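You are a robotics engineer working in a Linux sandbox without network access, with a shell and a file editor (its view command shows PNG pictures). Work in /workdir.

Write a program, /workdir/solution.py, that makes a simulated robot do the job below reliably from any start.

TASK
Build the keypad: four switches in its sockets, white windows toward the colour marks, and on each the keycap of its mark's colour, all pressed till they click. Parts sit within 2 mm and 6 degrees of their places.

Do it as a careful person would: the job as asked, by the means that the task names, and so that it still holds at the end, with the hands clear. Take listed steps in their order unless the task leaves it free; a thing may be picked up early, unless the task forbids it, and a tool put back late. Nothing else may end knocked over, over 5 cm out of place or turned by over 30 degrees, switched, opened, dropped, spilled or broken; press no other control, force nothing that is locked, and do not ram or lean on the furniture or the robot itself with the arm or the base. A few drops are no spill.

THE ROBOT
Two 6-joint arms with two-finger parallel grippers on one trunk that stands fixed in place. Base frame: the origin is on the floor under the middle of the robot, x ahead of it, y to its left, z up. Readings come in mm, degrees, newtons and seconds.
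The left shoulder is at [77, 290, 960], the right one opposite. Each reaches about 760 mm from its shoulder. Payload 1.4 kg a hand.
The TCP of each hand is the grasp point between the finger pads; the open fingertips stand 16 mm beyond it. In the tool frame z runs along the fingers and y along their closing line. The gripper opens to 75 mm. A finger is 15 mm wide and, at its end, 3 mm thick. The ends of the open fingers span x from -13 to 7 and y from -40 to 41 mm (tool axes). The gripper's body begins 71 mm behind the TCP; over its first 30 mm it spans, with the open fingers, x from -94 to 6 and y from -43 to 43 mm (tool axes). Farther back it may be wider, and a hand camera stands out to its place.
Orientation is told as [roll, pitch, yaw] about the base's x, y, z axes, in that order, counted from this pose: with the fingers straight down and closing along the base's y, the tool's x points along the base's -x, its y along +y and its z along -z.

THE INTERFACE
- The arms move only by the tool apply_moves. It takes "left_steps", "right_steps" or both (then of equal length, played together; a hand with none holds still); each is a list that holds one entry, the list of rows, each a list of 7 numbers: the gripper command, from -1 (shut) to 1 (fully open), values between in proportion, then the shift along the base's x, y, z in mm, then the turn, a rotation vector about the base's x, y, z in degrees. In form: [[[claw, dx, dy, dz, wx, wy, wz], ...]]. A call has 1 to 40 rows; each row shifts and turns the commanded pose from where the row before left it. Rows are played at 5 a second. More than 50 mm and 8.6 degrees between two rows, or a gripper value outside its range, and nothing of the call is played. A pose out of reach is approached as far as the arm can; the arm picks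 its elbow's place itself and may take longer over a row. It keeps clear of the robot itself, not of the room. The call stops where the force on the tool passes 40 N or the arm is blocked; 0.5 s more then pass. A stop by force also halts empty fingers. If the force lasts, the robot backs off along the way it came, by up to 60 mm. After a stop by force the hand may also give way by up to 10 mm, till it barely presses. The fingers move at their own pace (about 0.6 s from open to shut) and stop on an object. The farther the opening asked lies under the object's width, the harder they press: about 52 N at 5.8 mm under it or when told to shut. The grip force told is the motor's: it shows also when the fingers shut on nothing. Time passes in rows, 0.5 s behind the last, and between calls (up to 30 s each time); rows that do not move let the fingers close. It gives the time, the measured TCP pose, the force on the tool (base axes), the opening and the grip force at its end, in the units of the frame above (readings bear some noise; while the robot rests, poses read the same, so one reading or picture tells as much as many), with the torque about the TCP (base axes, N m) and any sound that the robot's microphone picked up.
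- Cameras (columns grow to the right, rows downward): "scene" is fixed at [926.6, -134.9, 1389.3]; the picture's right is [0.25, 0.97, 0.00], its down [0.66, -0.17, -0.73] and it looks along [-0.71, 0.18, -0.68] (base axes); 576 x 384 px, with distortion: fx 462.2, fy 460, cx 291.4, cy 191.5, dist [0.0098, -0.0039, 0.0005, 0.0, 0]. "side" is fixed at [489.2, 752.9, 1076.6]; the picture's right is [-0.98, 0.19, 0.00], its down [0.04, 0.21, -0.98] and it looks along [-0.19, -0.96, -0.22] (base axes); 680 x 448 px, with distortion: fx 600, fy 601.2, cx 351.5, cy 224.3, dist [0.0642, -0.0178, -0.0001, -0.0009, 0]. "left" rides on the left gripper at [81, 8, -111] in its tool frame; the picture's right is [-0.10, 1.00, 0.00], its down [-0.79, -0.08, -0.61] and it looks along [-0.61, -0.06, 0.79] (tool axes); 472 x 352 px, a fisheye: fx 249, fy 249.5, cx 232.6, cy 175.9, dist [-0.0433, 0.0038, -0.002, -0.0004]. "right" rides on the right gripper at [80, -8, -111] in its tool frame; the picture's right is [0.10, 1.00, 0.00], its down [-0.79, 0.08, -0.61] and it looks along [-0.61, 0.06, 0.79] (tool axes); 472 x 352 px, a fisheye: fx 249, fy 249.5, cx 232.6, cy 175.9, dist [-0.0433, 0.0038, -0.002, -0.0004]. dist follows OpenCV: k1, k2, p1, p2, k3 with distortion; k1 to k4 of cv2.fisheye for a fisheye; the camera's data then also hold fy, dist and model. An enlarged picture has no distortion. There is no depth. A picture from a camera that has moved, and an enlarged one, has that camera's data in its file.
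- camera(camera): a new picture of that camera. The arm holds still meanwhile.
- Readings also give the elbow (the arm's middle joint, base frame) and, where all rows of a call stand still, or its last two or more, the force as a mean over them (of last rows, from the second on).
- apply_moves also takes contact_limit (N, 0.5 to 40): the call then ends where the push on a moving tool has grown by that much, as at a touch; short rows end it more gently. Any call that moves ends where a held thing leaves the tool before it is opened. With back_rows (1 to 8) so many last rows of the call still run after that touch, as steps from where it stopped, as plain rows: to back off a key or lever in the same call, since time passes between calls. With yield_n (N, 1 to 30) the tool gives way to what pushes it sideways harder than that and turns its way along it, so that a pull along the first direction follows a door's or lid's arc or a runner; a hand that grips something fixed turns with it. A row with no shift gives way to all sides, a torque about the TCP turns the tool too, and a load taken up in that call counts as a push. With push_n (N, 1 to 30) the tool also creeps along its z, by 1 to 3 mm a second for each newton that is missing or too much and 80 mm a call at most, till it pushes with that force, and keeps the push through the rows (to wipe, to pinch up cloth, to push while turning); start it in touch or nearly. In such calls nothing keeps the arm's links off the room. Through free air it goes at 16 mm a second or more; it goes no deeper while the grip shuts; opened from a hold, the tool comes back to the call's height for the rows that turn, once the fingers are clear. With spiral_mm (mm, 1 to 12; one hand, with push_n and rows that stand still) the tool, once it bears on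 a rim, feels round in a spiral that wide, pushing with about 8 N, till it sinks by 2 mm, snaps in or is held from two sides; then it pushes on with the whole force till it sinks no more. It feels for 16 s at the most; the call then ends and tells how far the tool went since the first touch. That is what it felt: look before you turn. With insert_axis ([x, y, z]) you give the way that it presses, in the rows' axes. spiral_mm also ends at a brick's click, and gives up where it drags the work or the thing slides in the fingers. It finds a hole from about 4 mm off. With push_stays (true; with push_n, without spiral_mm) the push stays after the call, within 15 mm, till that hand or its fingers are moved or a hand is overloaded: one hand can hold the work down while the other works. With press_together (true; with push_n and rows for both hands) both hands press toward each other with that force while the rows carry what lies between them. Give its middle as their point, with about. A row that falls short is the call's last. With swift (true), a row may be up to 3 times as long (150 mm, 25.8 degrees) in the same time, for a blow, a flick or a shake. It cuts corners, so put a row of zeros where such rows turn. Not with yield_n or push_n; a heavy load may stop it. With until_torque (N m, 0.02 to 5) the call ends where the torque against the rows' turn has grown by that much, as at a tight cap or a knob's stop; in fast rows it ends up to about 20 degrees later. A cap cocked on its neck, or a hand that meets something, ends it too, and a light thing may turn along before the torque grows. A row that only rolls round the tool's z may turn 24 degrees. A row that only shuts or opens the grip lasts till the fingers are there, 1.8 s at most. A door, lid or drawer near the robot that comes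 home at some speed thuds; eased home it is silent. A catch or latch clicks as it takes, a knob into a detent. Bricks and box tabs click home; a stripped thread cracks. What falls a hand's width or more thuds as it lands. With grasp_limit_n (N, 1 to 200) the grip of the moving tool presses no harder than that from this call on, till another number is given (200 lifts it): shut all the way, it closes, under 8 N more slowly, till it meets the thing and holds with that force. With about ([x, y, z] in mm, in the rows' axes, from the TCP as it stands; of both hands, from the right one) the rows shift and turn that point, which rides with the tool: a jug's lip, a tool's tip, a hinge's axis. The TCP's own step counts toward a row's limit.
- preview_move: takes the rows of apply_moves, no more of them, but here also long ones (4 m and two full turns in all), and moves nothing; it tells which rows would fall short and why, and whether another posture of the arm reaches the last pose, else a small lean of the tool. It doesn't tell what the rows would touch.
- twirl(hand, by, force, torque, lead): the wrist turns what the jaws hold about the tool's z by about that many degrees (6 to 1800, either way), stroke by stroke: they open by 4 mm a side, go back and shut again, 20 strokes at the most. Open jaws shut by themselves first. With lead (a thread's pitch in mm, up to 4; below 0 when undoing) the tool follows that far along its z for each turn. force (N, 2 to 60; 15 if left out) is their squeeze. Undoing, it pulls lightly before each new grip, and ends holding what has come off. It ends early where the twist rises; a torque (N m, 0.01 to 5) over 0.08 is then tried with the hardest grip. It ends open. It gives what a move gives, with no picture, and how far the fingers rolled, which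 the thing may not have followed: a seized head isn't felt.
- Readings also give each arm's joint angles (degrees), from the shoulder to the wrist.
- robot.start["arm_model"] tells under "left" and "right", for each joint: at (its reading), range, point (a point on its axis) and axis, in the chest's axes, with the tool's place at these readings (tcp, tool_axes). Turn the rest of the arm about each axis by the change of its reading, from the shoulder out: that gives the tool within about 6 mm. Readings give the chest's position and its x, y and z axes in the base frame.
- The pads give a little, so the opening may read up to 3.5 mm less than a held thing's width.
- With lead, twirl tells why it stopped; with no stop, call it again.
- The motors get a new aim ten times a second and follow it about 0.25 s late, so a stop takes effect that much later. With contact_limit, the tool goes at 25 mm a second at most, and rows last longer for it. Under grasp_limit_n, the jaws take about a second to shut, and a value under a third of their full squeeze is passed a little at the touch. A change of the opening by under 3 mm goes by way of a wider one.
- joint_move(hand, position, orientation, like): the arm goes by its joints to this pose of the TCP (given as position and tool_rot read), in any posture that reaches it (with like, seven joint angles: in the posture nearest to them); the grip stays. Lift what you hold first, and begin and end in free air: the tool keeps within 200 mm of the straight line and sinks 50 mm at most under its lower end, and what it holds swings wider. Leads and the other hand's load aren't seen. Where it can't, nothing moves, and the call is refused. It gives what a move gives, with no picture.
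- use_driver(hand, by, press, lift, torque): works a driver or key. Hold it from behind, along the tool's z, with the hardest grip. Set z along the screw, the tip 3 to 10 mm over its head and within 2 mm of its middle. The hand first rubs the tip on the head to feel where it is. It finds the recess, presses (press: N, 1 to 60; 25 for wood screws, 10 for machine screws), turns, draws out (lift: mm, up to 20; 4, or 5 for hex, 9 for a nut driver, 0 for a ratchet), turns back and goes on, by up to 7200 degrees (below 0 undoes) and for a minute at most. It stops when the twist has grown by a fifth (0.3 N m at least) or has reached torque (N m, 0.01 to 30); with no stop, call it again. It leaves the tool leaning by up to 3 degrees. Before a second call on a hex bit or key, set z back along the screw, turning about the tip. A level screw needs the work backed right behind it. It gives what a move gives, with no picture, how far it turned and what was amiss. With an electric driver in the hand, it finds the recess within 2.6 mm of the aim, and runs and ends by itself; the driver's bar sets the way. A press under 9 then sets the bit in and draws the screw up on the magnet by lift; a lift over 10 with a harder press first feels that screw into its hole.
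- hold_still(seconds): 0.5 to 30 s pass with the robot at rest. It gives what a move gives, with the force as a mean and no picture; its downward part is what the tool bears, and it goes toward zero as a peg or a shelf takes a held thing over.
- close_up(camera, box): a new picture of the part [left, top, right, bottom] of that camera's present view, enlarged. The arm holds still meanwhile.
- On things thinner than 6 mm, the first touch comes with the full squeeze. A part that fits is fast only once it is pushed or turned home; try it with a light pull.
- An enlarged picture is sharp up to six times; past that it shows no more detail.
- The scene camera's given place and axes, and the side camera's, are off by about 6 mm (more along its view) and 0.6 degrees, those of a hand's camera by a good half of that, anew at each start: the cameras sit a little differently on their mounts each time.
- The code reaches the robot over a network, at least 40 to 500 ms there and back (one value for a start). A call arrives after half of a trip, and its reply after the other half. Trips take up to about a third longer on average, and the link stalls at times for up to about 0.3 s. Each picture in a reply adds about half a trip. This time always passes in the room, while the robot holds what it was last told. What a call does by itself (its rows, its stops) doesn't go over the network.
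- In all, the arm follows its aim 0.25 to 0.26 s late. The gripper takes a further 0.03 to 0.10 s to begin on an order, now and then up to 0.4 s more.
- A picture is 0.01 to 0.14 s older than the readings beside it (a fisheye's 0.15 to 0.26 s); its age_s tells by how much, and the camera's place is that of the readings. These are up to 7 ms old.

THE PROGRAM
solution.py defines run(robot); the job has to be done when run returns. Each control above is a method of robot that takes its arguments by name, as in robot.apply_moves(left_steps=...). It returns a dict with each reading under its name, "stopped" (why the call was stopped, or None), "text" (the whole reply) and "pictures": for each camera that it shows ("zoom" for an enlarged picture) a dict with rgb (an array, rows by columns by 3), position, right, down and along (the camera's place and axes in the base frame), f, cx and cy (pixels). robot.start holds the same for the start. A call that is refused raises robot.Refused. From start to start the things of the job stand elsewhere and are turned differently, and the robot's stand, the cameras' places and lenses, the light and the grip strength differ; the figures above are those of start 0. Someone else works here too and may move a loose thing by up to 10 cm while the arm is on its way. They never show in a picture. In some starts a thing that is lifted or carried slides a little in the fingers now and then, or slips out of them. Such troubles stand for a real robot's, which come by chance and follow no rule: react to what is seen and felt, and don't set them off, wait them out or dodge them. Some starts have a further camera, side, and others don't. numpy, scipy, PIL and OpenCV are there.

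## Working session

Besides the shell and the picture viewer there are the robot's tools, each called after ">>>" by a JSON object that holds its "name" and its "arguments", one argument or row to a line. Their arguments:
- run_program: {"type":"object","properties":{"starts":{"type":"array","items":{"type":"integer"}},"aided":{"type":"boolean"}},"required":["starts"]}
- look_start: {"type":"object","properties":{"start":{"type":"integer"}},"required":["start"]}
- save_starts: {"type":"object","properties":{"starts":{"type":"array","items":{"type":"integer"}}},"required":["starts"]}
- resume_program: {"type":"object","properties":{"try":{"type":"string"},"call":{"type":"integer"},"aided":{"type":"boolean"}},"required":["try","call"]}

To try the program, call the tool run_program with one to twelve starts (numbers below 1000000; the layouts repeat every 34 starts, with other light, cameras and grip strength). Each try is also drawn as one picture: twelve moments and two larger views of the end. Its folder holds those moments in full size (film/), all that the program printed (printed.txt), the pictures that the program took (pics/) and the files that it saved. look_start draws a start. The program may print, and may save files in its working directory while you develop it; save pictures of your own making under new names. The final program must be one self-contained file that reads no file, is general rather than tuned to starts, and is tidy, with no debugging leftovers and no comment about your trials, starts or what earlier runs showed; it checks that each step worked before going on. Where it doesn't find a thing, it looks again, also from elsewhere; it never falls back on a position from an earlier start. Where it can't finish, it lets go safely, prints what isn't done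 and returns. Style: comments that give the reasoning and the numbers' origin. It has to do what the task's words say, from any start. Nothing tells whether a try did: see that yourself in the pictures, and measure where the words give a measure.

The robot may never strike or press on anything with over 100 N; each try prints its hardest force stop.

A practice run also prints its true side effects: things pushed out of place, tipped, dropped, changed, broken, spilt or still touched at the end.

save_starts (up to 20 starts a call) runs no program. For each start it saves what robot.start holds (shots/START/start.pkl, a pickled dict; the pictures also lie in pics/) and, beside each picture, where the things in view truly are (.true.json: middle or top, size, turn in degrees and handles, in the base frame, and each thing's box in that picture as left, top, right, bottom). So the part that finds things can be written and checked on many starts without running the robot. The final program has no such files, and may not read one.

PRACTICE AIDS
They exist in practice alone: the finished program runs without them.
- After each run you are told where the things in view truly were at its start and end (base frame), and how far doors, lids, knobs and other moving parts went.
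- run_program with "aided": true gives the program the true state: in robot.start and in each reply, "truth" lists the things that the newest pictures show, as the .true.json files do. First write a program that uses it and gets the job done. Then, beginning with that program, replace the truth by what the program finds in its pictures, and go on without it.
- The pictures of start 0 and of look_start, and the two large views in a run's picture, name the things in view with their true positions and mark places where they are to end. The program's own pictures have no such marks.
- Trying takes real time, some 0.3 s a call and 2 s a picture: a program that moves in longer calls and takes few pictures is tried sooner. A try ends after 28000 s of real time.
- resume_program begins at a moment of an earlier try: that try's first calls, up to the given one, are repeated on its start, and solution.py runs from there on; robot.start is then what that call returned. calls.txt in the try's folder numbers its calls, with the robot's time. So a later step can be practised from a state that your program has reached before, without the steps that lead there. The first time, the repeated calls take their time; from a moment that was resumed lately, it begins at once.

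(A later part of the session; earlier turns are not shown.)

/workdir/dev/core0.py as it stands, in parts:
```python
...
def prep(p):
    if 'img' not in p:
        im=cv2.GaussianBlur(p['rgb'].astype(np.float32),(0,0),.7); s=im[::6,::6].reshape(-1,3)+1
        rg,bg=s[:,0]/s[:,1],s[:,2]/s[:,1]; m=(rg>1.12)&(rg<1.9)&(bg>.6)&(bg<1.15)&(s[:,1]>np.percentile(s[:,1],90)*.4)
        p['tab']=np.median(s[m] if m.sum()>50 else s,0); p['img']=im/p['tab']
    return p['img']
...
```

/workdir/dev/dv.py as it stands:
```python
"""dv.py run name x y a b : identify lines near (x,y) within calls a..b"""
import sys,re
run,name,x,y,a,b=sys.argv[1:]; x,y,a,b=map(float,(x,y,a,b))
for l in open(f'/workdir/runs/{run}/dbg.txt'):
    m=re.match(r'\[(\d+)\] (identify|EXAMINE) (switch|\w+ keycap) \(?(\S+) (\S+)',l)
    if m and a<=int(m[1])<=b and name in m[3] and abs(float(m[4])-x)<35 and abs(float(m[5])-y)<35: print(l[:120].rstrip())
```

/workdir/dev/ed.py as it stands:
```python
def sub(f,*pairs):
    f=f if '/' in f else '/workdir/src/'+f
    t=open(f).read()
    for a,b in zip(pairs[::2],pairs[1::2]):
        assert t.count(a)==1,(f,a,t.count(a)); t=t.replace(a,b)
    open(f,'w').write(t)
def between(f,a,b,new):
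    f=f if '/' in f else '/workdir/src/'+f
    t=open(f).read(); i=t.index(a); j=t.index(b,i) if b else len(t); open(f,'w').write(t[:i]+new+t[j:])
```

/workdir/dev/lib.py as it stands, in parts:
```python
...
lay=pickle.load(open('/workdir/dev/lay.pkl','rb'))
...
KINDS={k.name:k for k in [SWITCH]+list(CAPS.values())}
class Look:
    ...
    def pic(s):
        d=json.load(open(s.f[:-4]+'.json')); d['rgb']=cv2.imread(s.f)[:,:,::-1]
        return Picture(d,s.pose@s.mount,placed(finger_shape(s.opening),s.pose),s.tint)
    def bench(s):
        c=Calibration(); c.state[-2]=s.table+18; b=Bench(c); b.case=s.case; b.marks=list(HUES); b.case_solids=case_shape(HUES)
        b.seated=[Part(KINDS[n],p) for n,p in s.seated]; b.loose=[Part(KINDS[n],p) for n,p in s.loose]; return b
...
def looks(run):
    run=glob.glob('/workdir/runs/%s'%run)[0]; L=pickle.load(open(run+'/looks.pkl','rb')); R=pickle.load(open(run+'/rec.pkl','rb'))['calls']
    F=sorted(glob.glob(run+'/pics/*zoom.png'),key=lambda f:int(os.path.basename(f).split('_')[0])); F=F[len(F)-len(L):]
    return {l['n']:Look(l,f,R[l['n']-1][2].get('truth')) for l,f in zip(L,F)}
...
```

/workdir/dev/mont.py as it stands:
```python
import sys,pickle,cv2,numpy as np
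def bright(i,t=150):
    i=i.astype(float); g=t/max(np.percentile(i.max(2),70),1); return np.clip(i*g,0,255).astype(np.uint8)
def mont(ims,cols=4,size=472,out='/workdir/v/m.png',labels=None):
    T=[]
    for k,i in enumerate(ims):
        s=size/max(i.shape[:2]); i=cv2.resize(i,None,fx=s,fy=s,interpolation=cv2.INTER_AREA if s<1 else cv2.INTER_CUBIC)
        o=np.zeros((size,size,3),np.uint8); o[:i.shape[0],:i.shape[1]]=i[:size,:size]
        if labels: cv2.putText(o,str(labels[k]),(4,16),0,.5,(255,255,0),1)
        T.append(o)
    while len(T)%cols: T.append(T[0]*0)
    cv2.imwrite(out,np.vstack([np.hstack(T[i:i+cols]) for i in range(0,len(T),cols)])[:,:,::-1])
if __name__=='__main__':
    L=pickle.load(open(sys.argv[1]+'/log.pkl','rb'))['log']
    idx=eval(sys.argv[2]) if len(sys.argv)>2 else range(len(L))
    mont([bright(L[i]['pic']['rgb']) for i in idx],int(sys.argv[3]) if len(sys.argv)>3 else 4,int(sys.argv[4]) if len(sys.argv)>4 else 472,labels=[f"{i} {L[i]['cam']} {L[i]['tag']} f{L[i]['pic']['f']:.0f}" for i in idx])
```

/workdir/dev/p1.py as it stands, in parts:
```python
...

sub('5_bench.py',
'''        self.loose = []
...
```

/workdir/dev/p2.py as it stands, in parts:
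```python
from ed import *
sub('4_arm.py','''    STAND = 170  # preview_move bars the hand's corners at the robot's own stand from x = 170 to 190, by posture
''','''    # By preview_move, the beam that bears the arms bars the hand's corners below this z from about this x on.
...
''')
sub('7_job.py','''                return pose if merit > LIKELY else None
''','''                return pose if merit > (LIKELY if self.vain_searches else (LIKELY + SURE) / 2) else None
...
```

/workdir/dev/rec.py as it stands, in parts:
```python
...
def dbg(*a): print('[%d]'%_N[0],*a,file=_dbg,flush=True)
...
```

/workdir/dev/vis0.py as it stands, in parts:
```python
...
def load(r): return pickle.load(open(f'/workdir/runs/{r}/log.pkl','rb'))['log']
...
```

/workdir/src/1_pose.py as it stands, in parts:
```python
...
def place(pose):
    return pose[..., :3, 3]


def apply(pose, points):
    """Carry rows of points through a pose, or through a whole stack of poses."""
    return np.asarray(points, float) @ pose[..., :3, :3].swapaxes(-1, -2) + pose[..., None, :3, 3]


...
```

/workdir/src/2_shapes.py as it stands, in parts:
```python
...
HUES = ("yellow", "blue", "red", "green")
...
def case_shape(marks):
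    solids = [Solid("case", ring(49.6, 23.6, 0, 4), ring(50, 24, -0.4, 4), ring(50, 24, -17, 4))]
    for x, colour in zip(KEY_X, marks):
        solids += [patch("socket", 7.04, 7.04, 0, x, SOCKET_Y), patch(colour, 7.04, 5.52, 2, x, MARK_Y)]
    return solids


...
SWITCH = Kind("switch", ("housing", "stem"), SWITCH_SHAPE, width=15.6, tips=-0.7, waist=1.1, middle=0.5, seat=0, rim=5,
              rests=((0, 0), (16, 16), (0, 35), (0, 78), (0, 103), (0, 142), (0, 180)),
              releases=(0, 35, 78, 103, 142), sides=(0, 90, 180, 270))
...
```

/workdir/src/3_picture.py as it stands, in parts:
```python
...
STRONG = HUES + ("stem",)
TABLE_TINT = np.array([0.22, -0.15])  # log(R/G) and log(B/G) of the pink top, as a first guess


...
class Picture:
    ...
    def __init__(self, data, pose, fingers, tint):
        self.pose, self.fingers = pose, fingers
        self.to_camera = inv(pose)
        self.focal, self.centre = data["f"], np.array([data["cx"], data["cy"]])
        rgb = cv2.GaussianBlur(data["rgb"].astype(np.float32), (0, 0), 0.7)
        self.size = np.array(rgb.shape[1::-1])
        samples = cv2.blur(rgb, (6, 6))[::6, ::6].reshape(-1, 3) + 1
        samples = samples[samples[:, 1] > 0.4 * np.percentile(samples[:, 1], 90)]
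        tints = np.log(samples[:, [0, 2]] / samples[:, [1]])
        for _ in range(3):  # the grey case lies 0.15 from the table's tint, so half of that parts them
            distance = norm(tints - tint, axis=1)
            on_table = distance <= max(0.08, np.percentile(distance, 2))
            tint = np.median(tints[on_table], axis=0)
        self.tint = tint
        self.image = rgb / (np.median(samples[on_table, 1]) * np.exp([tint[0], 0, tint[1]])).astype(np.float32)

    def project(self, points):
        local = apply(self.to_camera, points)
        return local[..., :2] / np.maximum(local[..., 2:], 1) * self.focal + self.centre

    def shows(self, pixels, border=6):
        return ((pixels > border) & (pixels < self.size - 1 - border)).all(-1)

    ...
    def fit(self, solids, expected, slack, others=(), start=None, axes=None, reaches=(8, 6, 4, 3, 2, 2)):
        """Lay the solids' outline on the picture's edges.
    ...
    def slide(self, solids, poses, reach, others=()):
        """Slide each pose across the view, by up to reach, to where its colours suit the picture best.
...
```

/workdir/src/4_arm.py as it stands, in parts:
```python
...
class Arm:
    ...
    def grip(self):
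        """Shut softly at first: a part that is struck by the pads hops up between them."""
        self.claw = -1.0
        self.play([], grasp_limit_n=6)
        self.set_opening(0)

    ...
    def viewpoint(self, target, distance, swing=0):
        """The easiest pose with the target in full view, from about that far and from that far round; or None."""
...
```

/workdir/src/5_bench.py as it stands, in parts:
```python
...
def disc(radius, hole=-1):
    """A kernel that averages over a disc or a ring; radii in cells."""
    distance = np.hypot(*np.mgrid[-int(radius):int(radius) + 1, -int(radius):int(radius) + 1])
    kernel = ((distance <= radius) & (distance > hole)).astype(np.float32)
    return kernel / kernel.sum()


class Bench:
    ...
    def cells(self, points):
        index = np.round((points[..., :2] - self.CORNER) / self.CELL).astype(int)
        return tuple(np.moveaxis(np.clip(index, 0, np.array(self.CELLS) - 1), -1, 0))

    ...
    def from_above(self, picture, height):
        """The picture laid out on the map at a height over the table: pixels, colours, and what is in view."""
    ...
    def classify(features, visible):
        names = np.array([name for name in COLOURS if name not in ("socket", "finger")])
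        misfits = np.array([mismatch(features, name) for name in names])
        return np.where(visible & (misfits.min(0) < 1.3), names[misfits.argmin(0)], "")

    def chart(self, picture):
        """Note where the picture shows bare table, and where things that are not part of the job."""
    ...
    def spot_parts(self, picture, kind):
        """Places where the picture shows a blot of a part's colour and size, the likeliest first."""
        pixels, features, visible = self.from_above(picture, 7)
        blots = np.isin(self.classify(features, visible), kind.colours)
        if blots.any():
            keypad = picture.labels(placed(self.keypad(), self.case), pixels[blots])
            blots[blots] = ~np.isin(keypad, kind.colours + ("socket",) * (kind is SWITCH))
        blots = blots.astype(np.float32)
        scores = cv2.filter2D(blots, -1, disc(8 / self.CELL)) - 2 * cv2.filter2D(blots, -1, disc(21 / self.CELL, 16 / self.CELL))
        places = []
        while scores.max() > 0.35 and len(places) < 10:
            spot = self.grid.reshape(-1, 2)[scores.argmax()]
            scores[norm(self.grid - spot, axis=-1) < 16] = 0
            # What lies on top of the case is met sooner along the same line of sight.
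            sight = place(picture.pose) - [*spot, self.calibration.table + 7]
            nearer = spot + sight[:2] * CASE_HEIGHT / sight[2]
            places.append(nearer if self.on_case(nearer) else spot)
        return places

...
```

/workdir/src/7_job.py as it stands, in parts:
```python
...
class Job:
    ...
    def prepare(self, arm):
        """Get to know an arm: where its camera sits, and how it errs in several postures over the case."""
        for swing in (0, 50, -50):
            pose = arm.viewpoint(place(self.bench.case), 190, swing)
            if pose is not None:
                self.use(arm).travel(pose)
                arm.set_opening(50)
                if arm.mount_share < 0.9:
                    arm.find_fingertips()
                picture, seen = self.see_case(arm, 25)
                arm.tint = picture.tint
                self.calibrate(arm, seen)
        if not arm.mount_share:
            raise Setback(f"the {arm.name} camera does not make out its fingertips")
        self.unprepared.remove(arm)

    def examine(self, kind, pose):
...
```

```bash
cd /workdir/dev; cat > t.py <<'E'
from lib import *
L=looks('030_start210'); ims=[]; lab=[]
for n,l in L.items():
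    if l.opening>70 and l.pic.focal<420 and n<190 and l.case is not None:
        p=l.pic; b=l.bench(); bare,vis=b.chart(p); print(n,l.arm,l.tint,p.tint,'%.2f'%(bare.sum()/vis.sum()))
        if len(ims)<8:
            raw=cv2.imread(l.f)[:,:,::-1]; ims+=[raw,np.dstack([bare*255,vis*128,vis*128]).astype(np.uint8)[::-1,::-1]]; lab+=[str(n)]*2
mont(ims,4,330,labels=lab)
E
python3 t.py
```

```text
53 left [ 0.13 -0.11] [ 0.12 -0.11] 0.47
71 left [ 0.13 -0.11] [ 0.12 -0.11] 0.37
80 left [ 0.13 -0.11] [ 0.11 -0.1 ] 0.50
155 left [ 0.13 -0.11] [ 0.12 -0.11] 0.47
173 left [ 0.13 -0.11] [ 0.12 -0.11] 0.40
184 left [ 0.13 -0.11] [ 0.12 -0.11] 0.50
189 left [ 0.13 -0.11] [ 0.12 -0.11] 0.48
```

View /workdir/v/m.png

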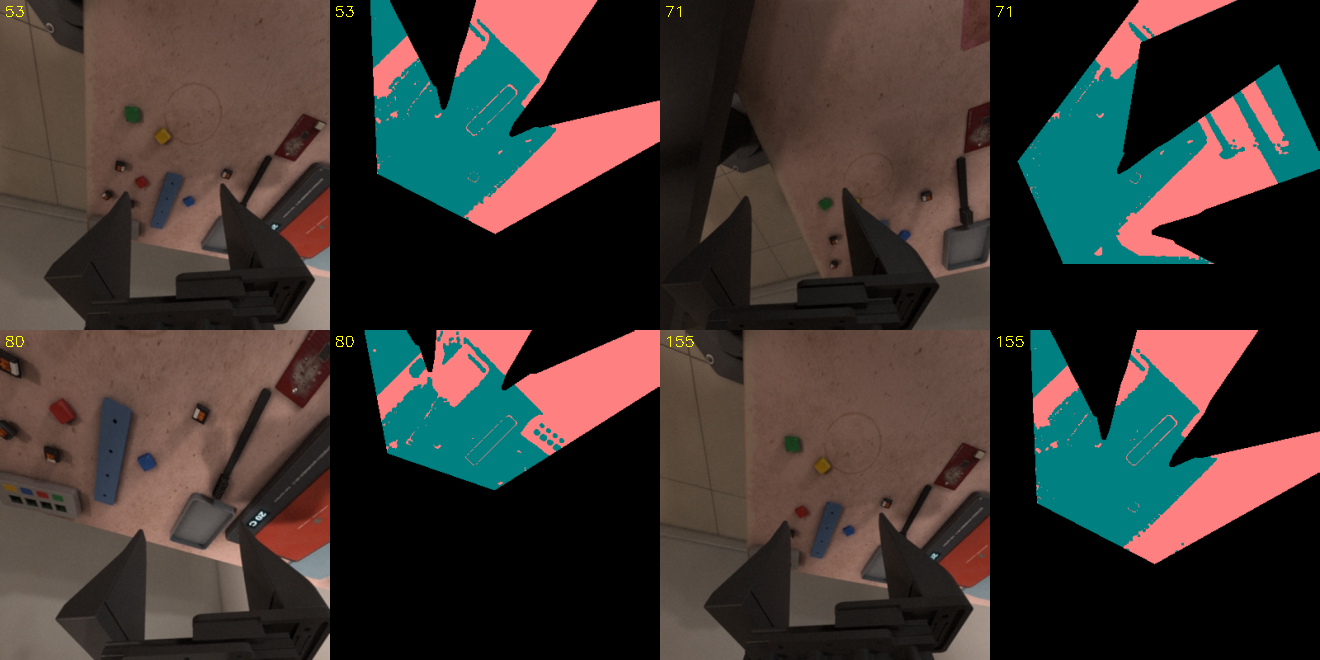

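```bash
cd /workdir/dev; cat > t.py <<'E'
from lib import *
rows=[]
for d in sorted(glob.glob('/workdir/runs/02[3-9]*')+glob.glob('/workdir/runs/03*')):
    if not os.path.exists(d+'/looks.pkl'): continue
    run=os.path.basename(d)
    try: L=looks(run)
    except Exception as e: continue
    ns=sorted(L); 
    for i,n in enumerate(ns[:-1]):
        l=L[n]
        if n<70 and 48<l.opening<52 and l.case is not None:
            p=l.pic; nx=L[ns[i+1]]
            if p.focal>1400 and 0: continue
            if np.allclose(nx.case,l.case): continue
            case=l.case
            raw=cv2.imread(l.f)[:,:,::-1].astype(np.float32)+1
            # pose after the fit is only known shifted; refit
            S=case_shape(HUES); st=p.slide(S[1:],[case],25)[0][1]; f=p.fit(S,case,[10,10,10,3,3,8],(),st,reaches=(16,12,8,6,4,3,2,2))
            if f.share<.7: continue
            px=p.project(apply(f.pose,[(x,y,0) for x in np.linspace(-44,44,12) for y in (-19,4)])); px=px[p.shows(px)]
            c=raw[px[:,1].astype(int),px[:,0].astype(int)]; ct=np.median(np.log(c[:,[0,2]]/c[:,[1]]),0)
            rows.append((run,n,l.arm,*ct,*p.tint))
pickle.dump(rows,open('tint.pkl','wb'))
A=np.array([r[3:] for r in rows]); D=A[:,2:]-A[:,:2]
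print(len(A),'table',np.percentile(A[:,2:],[0,5,50,95,100],axis=0).T,'case',np.percentile(A[:,:2],[0,5,50,95,100],axis=0).T,'diff',np.percentile(D,[0,2,5,50,95,100],axis=0).T,sep='\n')
for r,d in zip(rows,D):
    if norm(d-np.median(D,0))>.07: print(r[:3],np.array(r[3:]))
E
time python3 t.py
```

```text
309
table
[[ 0.12  0.17  0.24  0.3   0.32]
 [-0.24 -0.21 -0.15 -0.1  -0.07]]
case
[[-0.1  -0.03  0.06  0.13  0.19]
 [-0.19 -0.17 -0.09 -0.02  0.03]]
diff
[[-0.01 -0.    0.14  0.18  0.23  0.35]
 [-0.17 -0.11 -0.1  -0.06 -0.03  0.01]]
('023_start17', 16, 'left') [-0.04 -0.    0.21 -0.11]
('024_start35', 36, 'right') [-0.07  0.02  0.26 -0.14]
('024_start43', 33, 'right') [-0.06  0.03  0.26 -0.12]
('024_start48', 27, 'right') [-0.08  0.01  0.18 -0.09]
('024_start48', 31, 'right') [-0.08  0.    0.18 -0.1 ]
('025_start54', 31, 'right') [-0.04 -0.03  0.22 -0.14]
('025_start55', 28, 'right') [ 0.17 -0.18  0.16 -0.19]
('025_start55', 33, 'right') [ 0.09 -0.12  0.13 -0.14]
('025_start55', 37, 'right') [ 0.16 -0.19  0.16 -0.19]
('025_start59', 27, 'right') [ 0.18 -0.17  0.18 -0.16]
('025_start59', 31, 'right') [ 0.18 -0.15  0.18 -0.15]
('025_start59', 35, 'right') [ 0.13 -0.11  0.14 -0.13]
('026_start62', 12, 'left') [ 0.19 -0.18  0.18 -0.17]
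('026_start62', 16, 'left') [ 0.17 -0.18  0.18 -0.18]
('026_start62', 20, 'left') [ 0.19 -0.17  0.19 -0.17]
('026_start64', 31, 'right') [-0.03  0.    0.22 -0.11]
('027_start77', 33, 'right') [-0.06 -0.02  0.23 -0.14]
('029_start203', 27, 'right') [ 0.16 -0.12  0.16 -0.13]
('029_start203', 31, 'right') [ 0.16 -0.11  0.16 -0.12]
('029_start203', 35, 'right') [ 0.16 -0.14  0.17 -0.14]
('029_start205', 36, 'right') [-0.1   0.03  0.24 -0.15]
('030_start210', 41, 'left') [ 0.13 -0.11  0.12 -0.11]
('030_start210', 45, 'left') [ 0.13 -0.11  0.12 -0.11]
('030_start210', 49, 'left') [ 0.13 -0.12  0.13 -0.11]
('030_start213', 34, 'right') [-0.05  0.    0.26 -0.15]
real	0m48.402s
user	0m47.832s
sys	0m0.396s
```

```bash
cd /workdir/dev; cat > t.py <<'E'
from lib import *
rows=pickle.load(open('tint.pkl','rb')); ref={}
for r in rows: ref.setdefault((r[0],r[2]),[]).append(r[3:5])
ref={k:np.median(v,0)+[.18,-.06] for k,v in ref.items()}
def climb(tints,tint,n):
    for _ in range(n):
        d=norm(tints-tint,axis=1); on=d<=max(.08,np.percentile(d,2)); tint=np.median(tints[on],0)
    return tint
cfg=[((.22,-.15),3),((.32,-.18),3),((.32,-.18),5),((.38,-.19),5),((.42,-.2),6)]
E=[];tags=[]
for run in sorted({k[0] for k in ref}):
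    L=looks(run)
    for n,l in L.items():
        if n<100 and (run,l.arm) in ref and (48<l.opening<52 or l.opening>70):
            rgb=cv2.GaussianBlur(cv2.imread(l.f)[:,:,::-1].astype(np.float32),(0,0),.7)
            s=cv2.blur(rgb,(6,6))[::6,::6].reshape(-1,3)+1; s=s[s[:,1]>.4*np.percentile(s[:,1],90)]; t=np.log(s[:,[0,2]]/s[:,[1]])
            E.append([climb(t,np.array(g),k)-ref[run,l.arm] for g,k in cfg]); tags.append((run,n,l.opening<52))
E=np.array(E); prep=np.array([t[2] for t in tags]); print(len(E),prep.sum())
for i,c in enumerate(cfg):
    d=norm(E[:,i],axis=1); print(c,'prep >.08:',(d[prep]>.08).sum(),'>.12:',(d[prep]>.12).sum(),'| other',(d[~prep]>.08).sum(),(d[~prep]>.12).sum(),'mean',E[:,i].mean(0))
for t,e in zip(tags,E):
    if norm(e[3])>.1: print(t,e[3])
E
time python3 t.py
```

```text
1742 434
((0.22, -0.15), 3) prep >.08: 23 >.12: 18 | other 64 32 mean [-0.01  0.01]
((0.32, -0.18), 3) prep >.08: 5 >.12: 1 | other 64 34 mean [-0.01  0.01]
((0.32, -0.18), 5) prep >.08: 5 >.12: 1 | other 62 36 mean [-0.01  0.01]
((0.38, -0.19), 5) prep >.08: 9 >.12: 5 | other 115 82 mean [-0.    0.01]
((0.42, -0.2), 6) prep >.08: 10 >.12: 6 | other 139 105 mean [0.   0.01]
('023_start11', 63, False) [-0.09 -0.07]
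('023_start11', 65, False) [-0.12 -0.02]
('023_start12', 69, False) [0.12 0.04]
('023_start15', 6, False) [0.11 0.02]
('023_start15', 10, False) [0.18 0.04]
('023_start15', 51, False) [0.16 0.03]
('023_start15', 67, False) [0.17 0.02]
('023_start15', 69, False) [0.18 0.01]
('023_start15', 70, False) [-0.11 -0.04]
('023_start15', 97, False) [-0.14 -0.02]
('023_start15', 98, False) [-0.17  0.07]
('023_start15', 99, False) [-0.09 -0.08]
('023_start17', 56, False) [ 0.05 -0.26]
('023_start17', 74, False) [ 0.09 -0.05]
('023_start17', 75, False) [ 0.1  -0.07]
('023_start22', 59, False) [-0.11 -0.04]
('023_start22', 89, False) [-0.11 -0.04]
('023_start8', 58, False) [ 0.2  -0.01]
('023_start8', 64, False) [-0.12 -0.04]
('023_start8', 73, False) [-0.03  0.11]
('024_start35', 31, True) [0.16 0.  ]
('024_start35', 66, False) [-0.11 -0.05]
('024_start35', 67, False) [0.19 0.  ]
('024_start37', 6, False) [0.13 0.05]
('024_start37', 10, False) [0.14 0.04]
('024_start37', 58, False) [0.14 0.04]
('024_start37', 89, False) [0.14 0.04]
('024_start37', 99, False) [0.14 0.04]
('024_start39', 57, False) [0.17 0.02]
('024_start39', 60, False) [ 0.19 -0.  ]
('024_start43', 6, False) [0.17 0.03]
('024_start43', 43, False) [0.17 0.03]
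('024_start43', 62, False) [0.17 0.03]
('024_start48', 6, False) [0.17 0.01]
('024_start48', 41, False) [0.18 0.01]
('024_start48', 70, False) [0.17 0.01]
('024_start50', 6, False) [0.17 0.04]
('024_start50', 10, False) [0.18 0.02]
('024_start50', 45, False) [0.16 0.03]
('024_start50', 61, False) [0.17 0.02]
('024_start50', 64, False) [-0.12 -0.04]
('024_start50', 65, False) [-0.12 -0.03]
('024_start50', 89, False) [-0.2   0.08]
('025_start37', 6, False) [0.13 0.06]
('025_start37', 10, False) [0.14 0.05]
('025_start37', 58, False) [0.14 0.05]
('025_start54', 6, False) [0.19 0.  ]
('025_start54', 41, False) [ 0.2 -0. ]
('025_start54', 44, False) [0.1  0.02]
('025_start54', 59, False) [-0.11 -0.03]
('025_start54', 63, False) [ 0.2  -0.01]
('025_start55', 32, True) [-0.09  0.07]
('025_start57', 6, False) [0.15 0.04]
('025_start57', 41, False) [0.14 0.04]
('025_start57', 58, False) [-0.15  0.04]
('025_start57', 64, False) [0.14 0.03]
('025_start59', 56, False) [-0.14 -0.03]
('025_start59', 57, False) [-0.12 -0.04]
('026_start52', 62, False) [0.14 0.03]
('026_start63', 31, True) [0.34 0.03]
('026_start63', 60, False) [-0.12 -0.  ]
('026_start63', 61, False) [-0.11 -0.02]
('026_start63', 62, False) [-0.13  0.01]
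('026_start64', 6, False) [ 0.21 -0.  ]
('026_start64', 26, True) [0.22 0.03]
('026_start64', 41, False) [ 0.21 -0.01]
('026_start64', 58, False) [ 0.22 -0.01]
('026_start67', 61, False) [-0.11 -0.06]
('027_start68', 6, False) [0.15 0.01]
('027_start68', 41, False) [0.16 0.01]
('027_start68', 52, False) [0.17 0.01]
('027_start68', 55, False) [ 0.17 -0.  ]
('027_start68', 99, False) [0.16 0.01]
('027_start73', 59, False) [0.2  0.01]
('027_start73', 61, False) [0.2 0. ]
('027_start77', 6, False) [0.17 0.02]
('027_start77', 43, False) [0.17 0.02]
('027_start77', 62, False) [0.18 0.01]
('027_start77', 94, False) [0.17 0.02]
('029_start200', 6, False) [0.16 0.03]
('029_start200', 26, True) [0.18 0.03]
('029_start200', 41, False) [0.17 0.02]
('029_start200', 53, False) [0.18 0.02]
('029_start200', 88, False) [0.11 0.02]
('029_start202', 57, False) [0.19 0.03]
('029_start204', 6, False) [0.14 0.05]
('029_start204', 41, False) [0.13 0.06]
('029_start204', 52, False) [0.14 0.05]
('029_start204', 94, False) [0.13 0.06]
('029_start205', 31, True) [0.15 0.03]
('029_start205', 69, False) [-0.11 -0.05]
('029_start206', 68, False) [-0.11 -0.05]
('029_start206', 74, False) [-0.11 -0.05]
('029_start207', 6, False) [0.14 0.06]
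('029_start207', 41, False) [0.14 0.06]
('030_start209', 66, False) [0.18 0.02]
('030_start209', 68, False) [0.19 0.  ]
('030_start210', 75, False) [-0.13  0.06]
('030_start212', 58, False) [0.17 0.02]
('030_start212', 90, False) [-0.15  0.06]
('030_start213', 64, False) [0.13 0.04]
real	0m29.180s
user	0m27.620s
sys	0m0.874s
```

```bash
cd /workdir/dev; cat > t.py <<'E'
from lib import *
rows=pickle.load(open('tint.pkl','rb')); ref={}; ns={}
for r in rows: ref.setdefault((r[0],r[2]),[]).append(r[3:5]); ns.setdefault((r[0],r[2]),[]).append(r[1])
ref={k:np.median(v,0)+[.18,-.06] for k,v in ref.items()}
out=[]
for run in sorted({k[0] for k in ref}):
    L=looks(run)
    for arm in ('left','right'):
        if (run,arm) not in ref: continue
        T=[]
        for n in ns[run,arm]:
            L[n].tint=np.array([.31,-.17]); T.append(L[n].pic.tint)
        out.append((norm(np.median(T,0)-ref[run,arm]),run,arm,np.array(T)[:,0],ref[run,arm]))
out.sort(key=lambda o:-o[0])
for o in out[:6]: print(*o)
print(len(out),np.percentile([o[4][0] for o in out],[0,5,50,95,100]))
E
time python3 t.py
```

```text
0.08666701494975544 024_start48 right [0.18 0.18 0.16] [ 0.1  -0.06]
0.07906826865367776 025_start54 right [0.2  0.22 0.22] [ 0.16 -0.1 ]
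0.06299102689763361 023_start17 right [0.2  0.19 0.19] [ 0.14 -0.09]
0.04718789658356133 027_start77 right [0.23 0.23 0.23] [ 0.19 -0.11]
0.047116913654727526 024_start43 right [0.26 0.26 0.26] [ 0.22 -0.09]
0.040044097710789345 024_start35 right [0.26 0.26 0.25] [ 0.24 -0.11]
103 [0.1  0.17 0.24 0.31 0.37]
real	0m7.357s
user	0m7.061s
sys	0m0.479s
```

```bash
cd /workdir/dev; python3 - <<'E'
from ed import *
sub('3_picture.py',
"""TABLE_TINT = np.array([0.22, -0.15])  # log(R/G) and log(B/G) of the pink top, as a first guess
""","""# log(R/G) and log(B/G) of the pink top, as a first guess. It is on the warm side of the usual 0.24 and
# -0.15, so that under any cast the table lies nearer to it than the grey case and walls do.
TABLE_TINT = np.array([0.31, -0.17])
""",
"# the grey case lies 0.15 from the table's tint, so half of that parts them","# the grey case lies 0.18 from the table's tint, so under half of that parts them")
sub('7_job.py',
"""        for swing in (0, 50, -50):
            pose = arm.viewpoint(place(self.bench.case), 190, swing)
""","""        tints = []
        for swing in (0, 50, -50):
            pose = arm.viewpoint(place(self.bench.case), 190, swing)
""",
"                arm.tint = picture.tint\n","                tints.append(picture.tint)\n",
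"""        self.unprepared.remove(arm)
""","""        arm.tint = np.median(tints or [arm.tint], axis=0)
        self.unprepared.remove(arm)
""",
"where its camera sits, and how it errs in several postures over the case.","where its camera sits, its colour cast, and how it errs in several postures.")
E
python3 dv.py 030_start212 switch 222 142 0 400 | head -20; grep -n "STEP\|EXAM" ../runs/030_start212/dbg.txt | head -8 | cut -c1-140; echo; grep -v identify ../runs/030_start213/dbg.txt | sed -n '/^\[9[0-9]\]/,/^\[300\]/p' | cut -c1-130 | head -90
```

```text
[129] identify switch 224.0 132.0 (221 140 755.4 h-92 t0) 0.88 merit 0.86
[219] identify switch 224.0 124.0 (223 133 756.7 h-90 t0) 0.95 merit 1.16
[228] identify switch 222.6 133.1 (221 140 756.5 h-92 t1) 0.87 merit 1.66
[228] EXAMINE switch (223 133 756.7 h-90 t0) (221 140 756.5 h-92 t1)
78:[159] EXAMINE switch (558 254 755.8 h-133 t104) False
109:[228] EXAMINE switch (223 133 756.7 h-90 t0) (221 140 756.5 h-92 t1)
110:[228] STEP switch (328 165 759.0 h81 t1) right pitch 19>20 key0 (458 -130 769.9 h59 t0) cost 1.9 t526
129:[272] STEP switch (546 79 756.5 h-176 t0) left pitch 20>20 table (400 20 758.9 h105 t0) cost 7.0 t543
139:[306] STEP switch (401 18 758.2 h105 t0) right pitch -0>-0 key1 (468 -112 768.6 h59 t0) cost 0.0 t619
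155:[341] STEP switch (565 44 757.5 h-16 t0) left pitch 30>30 table (400 20 758.3 h-60 t0) cost 8.1 t675
164:[371] STEP switch (400 19 758.4 h-61 t0) right pitch 5>5 key2 (478 -97 767.7 h59 t0) cost 0.1 t734
180:[406] STEP switch (221 140 754.6 h-92 t1) right pitch 4>5 table (320 80 758.2 h-45 t0) cost 11.4 t844

[93] case left 0.93 0.5 -0.1 0.0 -0.2 0.3 -0.2
[93]  seat switch open 0.96 0.6 -0.1 2.2 -1.4 -0.2 -0.4 left p15
[97] HEARD snap
[98]  push F6 drift 0.5 steps 2
[98] SEATED switch Fmax 6
[98] STEP switch (395 -72 754.0 h142 t0) left pitch 25>25 key2 (521 58 765.8 h100 t0) cost 2.5 t171
[102]  part 0.96 -3.9 -0.9 1.3 0.1 -0.1 0.6 | miss -5.3 -0.5 -29.8
[104]  part 0.93 -0.8 -0.6 -0.1 0.1 -0.0 -0.1 | miss 0.5 0.7 -15.6
[106]  part 0.89 0.2 0.3 0.3 -0.0 -0.1 0.1 | miss 1.2 0.2 1.7
[109]  part 0.88 -0.2 -0.2 -0.2 0.0 0.0 0.0 | miss -0.2 0.1 0.7
[111]  grip 14.4
[113]  held 0.75 -0.5 0.1 0.4 -0.2 -1.2 0.2 | at  F-2
[116] case left 0.90 -0.7 -0.4 0.0 0.3 -0.3 -0.0
[116]  held 0.75 -0.0 -0.1 -0.1 -0.1 0.8 -0.2 | at 0.7 -0.2 26.5 0.4 -0.6 -0.2 F1
[118]  held 0.73 -0.0 0.0 0.0 -0.1 -0.6 0.1 | at -0.9 0.0 15.9 0.8 -0.0 -0.3 F0
[120]  held 0.77 0.1 0.0 0.0 0.1 0.8 -0.1 | at -1.6 1.0 7.1 0.1 -0.5 -0.1 F1
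[122]  held 0.77 -0.0 -0.1 -0.1 -0.2 0.1 0.0 | at -2.9 -0.7 4.7 -0.1 -0.2 -0.1 F5
[125]  held 0.74 0.1 0.0 -0.0 0.2 -0.0 0.0 | at -2.1 1.1 4.6 -0.2 0.0 -0.1 F4
[128]  held 0.71 0.1 0.0 -0.0 0.2 -0.1 0.1 | at -0.9 1.7 4.4 -0.2 0.2 0.2 F4
[131]  held 0.70 0.0 0.0 -0.0 -0.0 -0.0 0.0 | at -1.0 1.3 4.4 -0.0 0.2 0.2 F4
[134]  held 0.75 -0.0 -0.0 -0.0 -0.2 -0.1 0.0 | at 0.2 0.1 2.6 0.4 -0.1 0.2 F4
[141] case left 0.89 -0.6 -1.9 0.1 -0.2 0.2 -0.1
[141]  seat switch open 0.81 -0.1 -0.3 1.1 -0.6 0.3 -0.3 left p20
[146] HEARD snap
[147]  push F5 drift 0.7 steps 3
[147] SEATED switch Fmax 5
[147] STEP switch (345 -23 752.4 h144 t1) left pitch 26>25 key1 (524 39 766.2 h100 t0) cost 2.7 t251
[151] SETBACK the switch is not where it was 0.00
[188] EXAMINE switch (417 -90 753.6 h146 t76) (415 -88 755.6 h142 t77)
[188] STEP switch (397 -129 754.4 h-95 t1) right pitch 1>0 table (400 -40 756.5 h-150 t0) cost 8.6 t361
[192]  part 0.85 -2.5 -1.5 2.2 0.2 0.5 0.1 | miss -3.2 -1.3 -28.9
[194]  part 0.82 -0.4 0.2 -0.2 0.0 -0.0 0.1 | miss 0.4 0.4 -14.5
[196]  part 0.80 0.5 -0.6 -0.2 -0.1 -0.3 -0.1 | miss 0.2 -1.2 0.1
[198]  grip 14.0
[200]  held 0.83 0.1 0.1 -0.1 4.6 -0.6 -0.1 | at  F-1
[203]  held 0.96 0.0 0.0 -0.0 0.3 -0.3 -0.0 | at 0.5 0.8 30.8 -0.6 0.5 0.1 F1
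[213]  part 0.83 -0.5 0.1 0.5 0.2 -0.1 -0.3 | miss -0.1 0.1 -25.2
[213] STEP switch (398 -39 757.0 h-150 t0) left pitch 25>25 key1 (524 39 766.2 h100 t0) cost 2.6 t353
[219]  part 0.98 0.9 0.4 -1.9 -0.4 -0.4 0.3 | miss 1.0 -0.6 -31.3
[221]  part 0.95 -1.0 -0.7 -0.1 -0.2 0.1 -0.2 | miss -0.3 0.3 -16.1
[223]  part 0.83 0.1 0.1 -0.0 0.2 -0.1 0.3 | miss -0.2 0.9 1.1
[225]  grip 14.4
[227]  held 0.74 1.3 0.1 1.9 1.5 -1.3 0.2 | at  F-1
[227] SETBACK the switch has shifted in the fingers too far to be seated 0.74
[228]  grip 14.4
[231]  held 0.84 -0.1 -0.0 -0.1 0.2 0.8 -0.1 | at  F1
[242]  part 0.95 0.9 -0.3 -0.3 -0.2 -0.4 -0.4 | miss 1.2 -1.4 -20.8
[242] STEP switch (400 -41 756.2 h90 t0) left pitch 25>25 key1 (524 39 766.2 h100 t0) cost 2.6 t465
[246]  part 0.97 -1.1 -0.5 -0.2 -0.0 -0.0 -0.1 | miss -0.7 -0.5 -30.5
[248]  part 0.94 -0.4 0.2 -0.6 0.2 0.1 0.0 | miss -1.3 0.5 -15.5
[250]  part 0.80 0.7 0.5 0.1 -0.3 -0.1 0.1 | miss -0.4 1.0 -1.1
[252]  grip 14.4
[254]  held 0.80 0.1 0.1 0.2 0.6 -1.1 -0.2 | at  F-2
[257] case left 0.90 0.5 1.7 -0.0 0.1 -0.0 0.1
[257]  held 0.89 -0.0 -0.1 -0.1 -0.1 0.8 -0.1 | at -1.5 1.4 26.6 0.3 -0.7 -0.3 F2
[259]  held 0.83 0.1 0.1 0.0 0.1 0.5 0.0 | at 1.4 1.3 12.8 0.5 -1.1 -0.1 F-0
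[261]  held 0.84 0.0 -0.0 -0.1 -0.0 0.1 -0.1 | at -0.2 -0.3 10.6 0.1 -0.7 -0.2 F-1
[263]  held 0.90 0.0 -0.1 -0.1 -0.3 -0.1 -0.0 | at 0.1 -0.2 1.8 0.2 -0.0 -0.2 F1
[270] case left 0.91 -0.9 -2.0 -0.1 0.0 0.2 -0.3
[270]  seat switch open 0.85 -0.0 -0.1 1.1 -0.8 0.3 -0.0 left p20
[275] HEARD snap
[276]  push F5 drift 0.9 steps 3
[276] SEATED switch Fmax 8
[276] STEP switch (415 -88 755.9 h142 t77) right pitch -27>50 table (400 -40 756.8 h60 t0) cost 15.4 t415
[282]  part 0.81 0.1 -0.6 -2.3 1.3 -0.1 -0.5 | miss -0.6 0.2 -31.6
[284]  part 0.74 0.1 0.1 1.4 -2.3 0.1 0.1 | miss -0.4 -0.6 -12.3
[286]  part 0.71 -0.6 0.7 0.6 -0.7 -0.6 0.3 | miss -1.2 -0.7 -0.4
[288]  grip 14.4
[290]  held 0.84 -0.1 0.0 -1.0 -0.2 -1.9 0.2 | at  F-2
[293]  held 0.75 0.1 0.1 0.0 -0.3 -0.2 -0.1 | at -0.4 -0.3 29.5 -0.1 -0.1 -0.5 F1
[293] SETBACK something lies where the switch was to be put down 0.75
[294]  grip 14.4
[297]  held 0.64 -0.0 -0.0 -0.0 -0.1 -0.4 -0.0 | at  F1
[307]  part 0.71 -1.2 -0.1 0.7 -0.1 -0.1 0.2 | miss 1.5 2.9 -25.5
[307] STEP switch (442 62 757.6 h0 t0) left pitch 0>0 table (440 60 756.8 h-135 t0) cost 9.5 t528
[313]  part 0.84 -0.8 2.0 -1.1 0.0 -0.1 0.3 | miss -0.9 1.2 -31.0
[315]  part 0.89 0.3 0.3 -0.2 -0.1 -0.1 0.0 | miss -0.4 0.4 -16.5
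[317]  part 0.89 -0.0 -0.2 -0.1 -0.1 -0.2 0.0 | miss 0.0 -0.0 1.1
[319]  grip 14.4
[321]  held 0.94 0.5 0.1 -0.2 1.1 -0.7 -0.0 | at 3.1 -2.3 27.4 -1.7 1.1 135.5 F-1
[324]  held 0.91 0.0 -0.1 -0.1 0.2 -0.4 0.1 | at 0.4 -0.9 31.3 0.0 0.5 -0.0 F1
[335]  part 0.89 0.3 -0.4 -0.3 -0.2 -0.3 -0.2 | miss 0.3 1.4 -22.8
[335] STEP switch (442 60 756.5 h-135 t0) left pitch 30>30 key0 (527 20 766.4 h100 t0) cost 3.5 t636
[339]  part 0.98 0.7 0.4 -0.4 -0.1 -0.1 0.2 | miss 0.7 1.0 -30.1
[341]  part 0.86 0.1 0.5 -0.1 -0.1 -0.1 -0.1 | miss -1.1 1.0 -15.8
[343]  part 0.82 0.0 0.4 0.3 0.0 -0.0 0.0 | miss -0.9 -0.1 -0.5
[345]  grip 14.4
[347]  held 0.81 -0.4 0.1 0.6 -0.6 -0.3 0.0 | at  F-3
[350] case left 0.88 0.6 2.0 0.4 -0.0 -0.1 0.3
[350]  held 0.83 -0.1 -0.1 -0.1 -0.2 -0.2 -0.1 | at -2.1 1.2 27.9 0.2 0.2 -0.4 F1
```

```bash
cd /workdir/dev; cat > t.py <<'E'
from lib import *
L=looks('030_start212'); ims=[]; lab=[]
for n,l in L.items():
    if l.opening>70 and n<230 and l.case is not None:
        p=l.pic; px=p.project(np.array([[221,140,757.]]))[0]
        if p.shows(px) and (p.focal<700 or n in (129,219)):
            im=np.clip(p.image*[170,125,110],0,255).astype(np.uint8); cv2.circle(im,tuple(px.astype(int)),22,(0,255,255),1)
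            b=l.bench(); sp=b.spot_parts(p,SWITCH); d=[round(norm(s-[221,140])) for s in sp]
            ims.append(im); lab.append('%d %s'%(n,min(d or [-1])))
print(lab)
mont(ims[:12],4,330,labels=lab[:12])
import glob,re
for pat in ('02[56]','029','030'):
    v=[]
    for d in glob.glob('/workdir/runs/%s*'%pat):
        T=open(d+'/dbg.txt').read().splitlines(); g=False
        for l in T:
            if ' STEP ' in l: k='switch' if l.split()[2]=='switch' else 'cap'; up=' t0)' in l.split('pitch')[0] or ' t1)' in l.split('pitch')[0]; g=None
            elif ' grip ' in l and g is None: g=True
            elif ']  held ' in l and g:
                g=False
                if up and k=='switch': v.append([float(x) for x in l.split('held')[1].split('|')[0].split()])
    v=np.array(v); print(pat,len(v),'dz>1: %d'%(v[:,3]>1).sum(),np.round(np.sort(v[:,3])[-6:],1))
E
python3 t.py
```

```text
['58 108', '86 106', '127 9', '172 78', '192 109', '218 16', '219 7']
02[56] 86 dz>1: 10 [1.8 1.9 2.  2.1 2.6 2.8]
029 37 dz>1: 3 [0.6 0.6 0.7 1.3 1.4 1.6]
030 39 dz>1: 3 [0.8 0.9 0.9 1.4 1.5 1.9]
```

View /workdir/v/m.png

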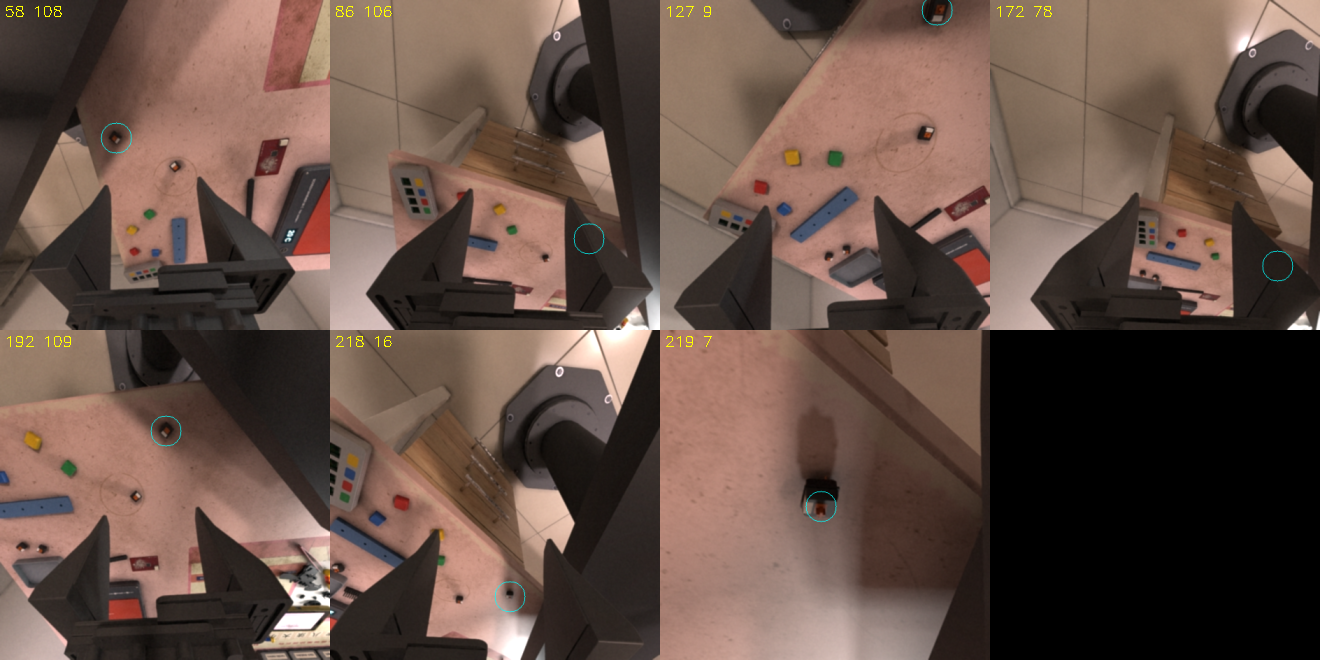

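```bash
cd /workdir/dev; cat > sp.py <<'E'
from lib import *
import collections
def spots(b,p,kind,above,flat):
    pixels,features,visible=above
    if flat:
        features=features.copy()
        level=cv2.morphologyEx(features[...,0],cv2.MORPH_CLOSE,(disc(flat/2)>0).astype(np.uint8))
        features[...,0]-=np.minimum(level,0)
    b.from_above=lambda *a:(pixels,features,visible)
    return b.spot_parts(p,kind)
def one(d):
    run=os.path.basename(d); s=int(run.split('start')[1]); out=[]
    try: L=looks(run)
    except Exception: return out
    first=[int(l[1:].split(']')[0]) for l in open(d+'/dbg.txt') if ' STEP ' in l][:1]
    if not first: return out
    for n,l in L.items():
        if n<first[0] and n>30 and l.opening>70 and l.case is not None and json.load(open(l.f[:-4]+'.json'))['f']<700:
            l.tint=np.array([.27,-.16]) if l.tint[0]<.19 and s in(55,59,62,203,210) else l.tint
            p=l.pic; b=l.bench(); above=b.from_above(p,7); cam=place(p.pose)[:2]
            for name,kind in KINDS.items():
                T=[np.array(t['centre'][:2]) for t in lay[s%34] if t['name'].endswith(name) and t['name']!='switch holder']
                T2=[t for t in T if norm(t-cam)<330 and above[2][b.cells(t+np.array([[0,0],[14,0],[-14,0],[0,14],[0,-14]]))].all()]
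                r=[]
                for flat in (0,13,16,20):
                    S=[q for q in spots(b,p,kind,above,flat) if norm(q-cam)<350]
                    r.append((sum(any(norm(q-t)<24 for q in S) for t in T2),sum(all(norm(q-t)>24 for t in T) for q in S)))
                out.append((name,len(T2),r,run,n))
    return out
if __name__=='__main__':
    from multiprocessing import Pool
    D=sorted(glob.glob('/workdir/runs/02[4-9]*')+glob.glob('/workdir/runs/03*'))
    with Pool(2) as P: O=sum(P.map(one,D),[])
    pickle.dump(O,open('sp.pkl','wb'))
    for name in KINDS:
        o=[x for x in O if x[0]==name]; print(name,len(o),sum(x[1] for x in o),np.sum([x[2] for x in o],0).tolist())
E
time python3 sp.py
```

```text
switch 197 314 [[305, 929], [306, 791], [305, 870], [304, 908]]
yellow keycap 197 71 [[70, 6], [71, 4], [71, 4], [71, 4]]
blue keycap 197 69 [[68, 267], [68, 203], [68, 211], [68, 240]]
red keycap 197 79 [[77, 481], [77, 454], [77, 466], [77, 477]]
green keycap 197 78 [[78, 51], [78, 41], [78, 41], [78, 42]]
real	2m40.992s
user	4m21.101s
sys	0m1.325s
```

```bash
cd /workdir/dev; cat > t.py <<'E'
from lib import *
O=pickle.load(open('sp.pkl','rb'))
M=[x for x in O if x[2][0][0]<x[1] or x[2][1][0]<x[1]]
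for x in M: print(x[0],x[1],[r[0] for r in x[2]],x[3:])
ims=[];lab=[]
for x in [m for m in M if m[0]=='switch' and m[2][1][0]<m[1]][:6]:
    l=looks(x[3])[x[4]]; p=l.pic; b=l.bench(); pix,f,vis=b.from_above(p,7)
    im=np.clip(p.image*[170,125,110],0,255).astype(np.uint8); ims.append(im)
    f[...,0]-=np.minimum(cv2.morphologyEx(f[...,0],cv2.MORPH_CLOSE,(disc(6.5)>0).astype(np.uint8)),0)
    c=b.classify(f,vis); m=np.dstack([(c=='housing')*255,(c=='stem')*255,vis*100]).astype(np.uint8)
    for t in lay[int(x[3].split('start')[1])%34]:
        if t['name']=='key switch': q=b.cells(np.array(t['centre'])); cv2.circle(m,(int(q[1]),int(q[0])),12,(255,255,255),1)
    ims.append(m[0:280,80:360]); lab+=[x[3][4:]+':%d'%x[4]]*2
mont(ims,4,330,labels=lab)
E
python3 t.py
```

```text
switch 3 [2, 2, 2, 2] ('024_start48', 41)
red keycap 1 [0, 0, 0, 0] ('024_start48', 41)
switch 2 [1, 1, 1, 1] ('024_start48', 59)
switch 2 [1, 1, 1, 1] ('025_start53', 41)
switch 1 [0, 0, 0, 0] ('025_start53', 55)
yellow keycap 1 [0, 1, 1, 1] ('025_start53', 55)
red keycap 1 [0, 0, 0, 0] ('025_start53', 55)
switch 4 [4, 3, 4, 4] ('025_start55', 61)
switch 3 [2, 2, 2, 2] ('029_start204', 52)
switch 4 [3, 3, 3, 3] ('030_start211', 41)
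blue keycap 1 [0, 0, 0, 0] ('030_start211', 59)
switch 2 [1, 2, 2, 1] ('030_start212', 58)
switch 3 [2, 3, 3, 2] ('030_start212', 192)
switch 2 [1, 1, 1, 1] ('030_start214', 41)
```

View /workdir/v/m.png

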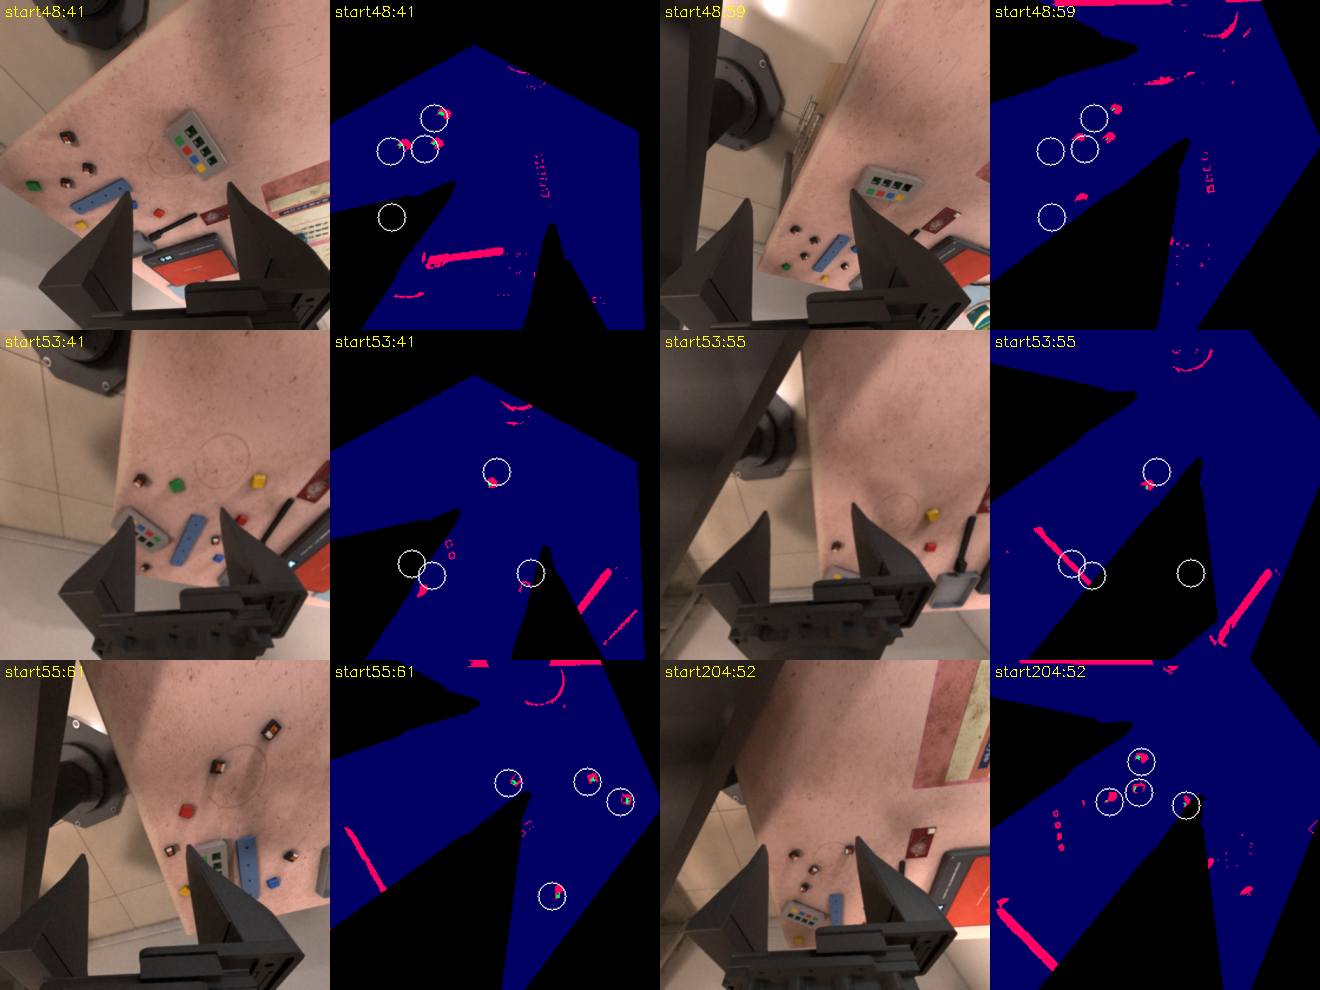

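```bash
cd /workdir/dev; python3 - <<'E'
from ed import *
sub('5_bench.py',
"""        pixels, features, visible = self.from_above(picture, 7)
""","""        pixels, features, visible = self.from_above(picture, 7)
        # Whatever is dark and wider than a part is brightened, or the arm's shadow would swallow a switch.
        shade = cv2.morphologyEx(features[..., 0], cv2.MORPH_CLOSE, (disc(14 / self.CELL) > 0).astype(np.uint8))
        features[..., 0] -= np.minimum(shade, 0)
""")
sub('4_arm.py','"""Shut softly at first: a part that is struck by the pads hops up between them."""','"""Shut softly at first, so that the pads centre the part and don\'t strike it."""')
E
python3 build.py rec.py trace.py
```

```text
1681 lines
```

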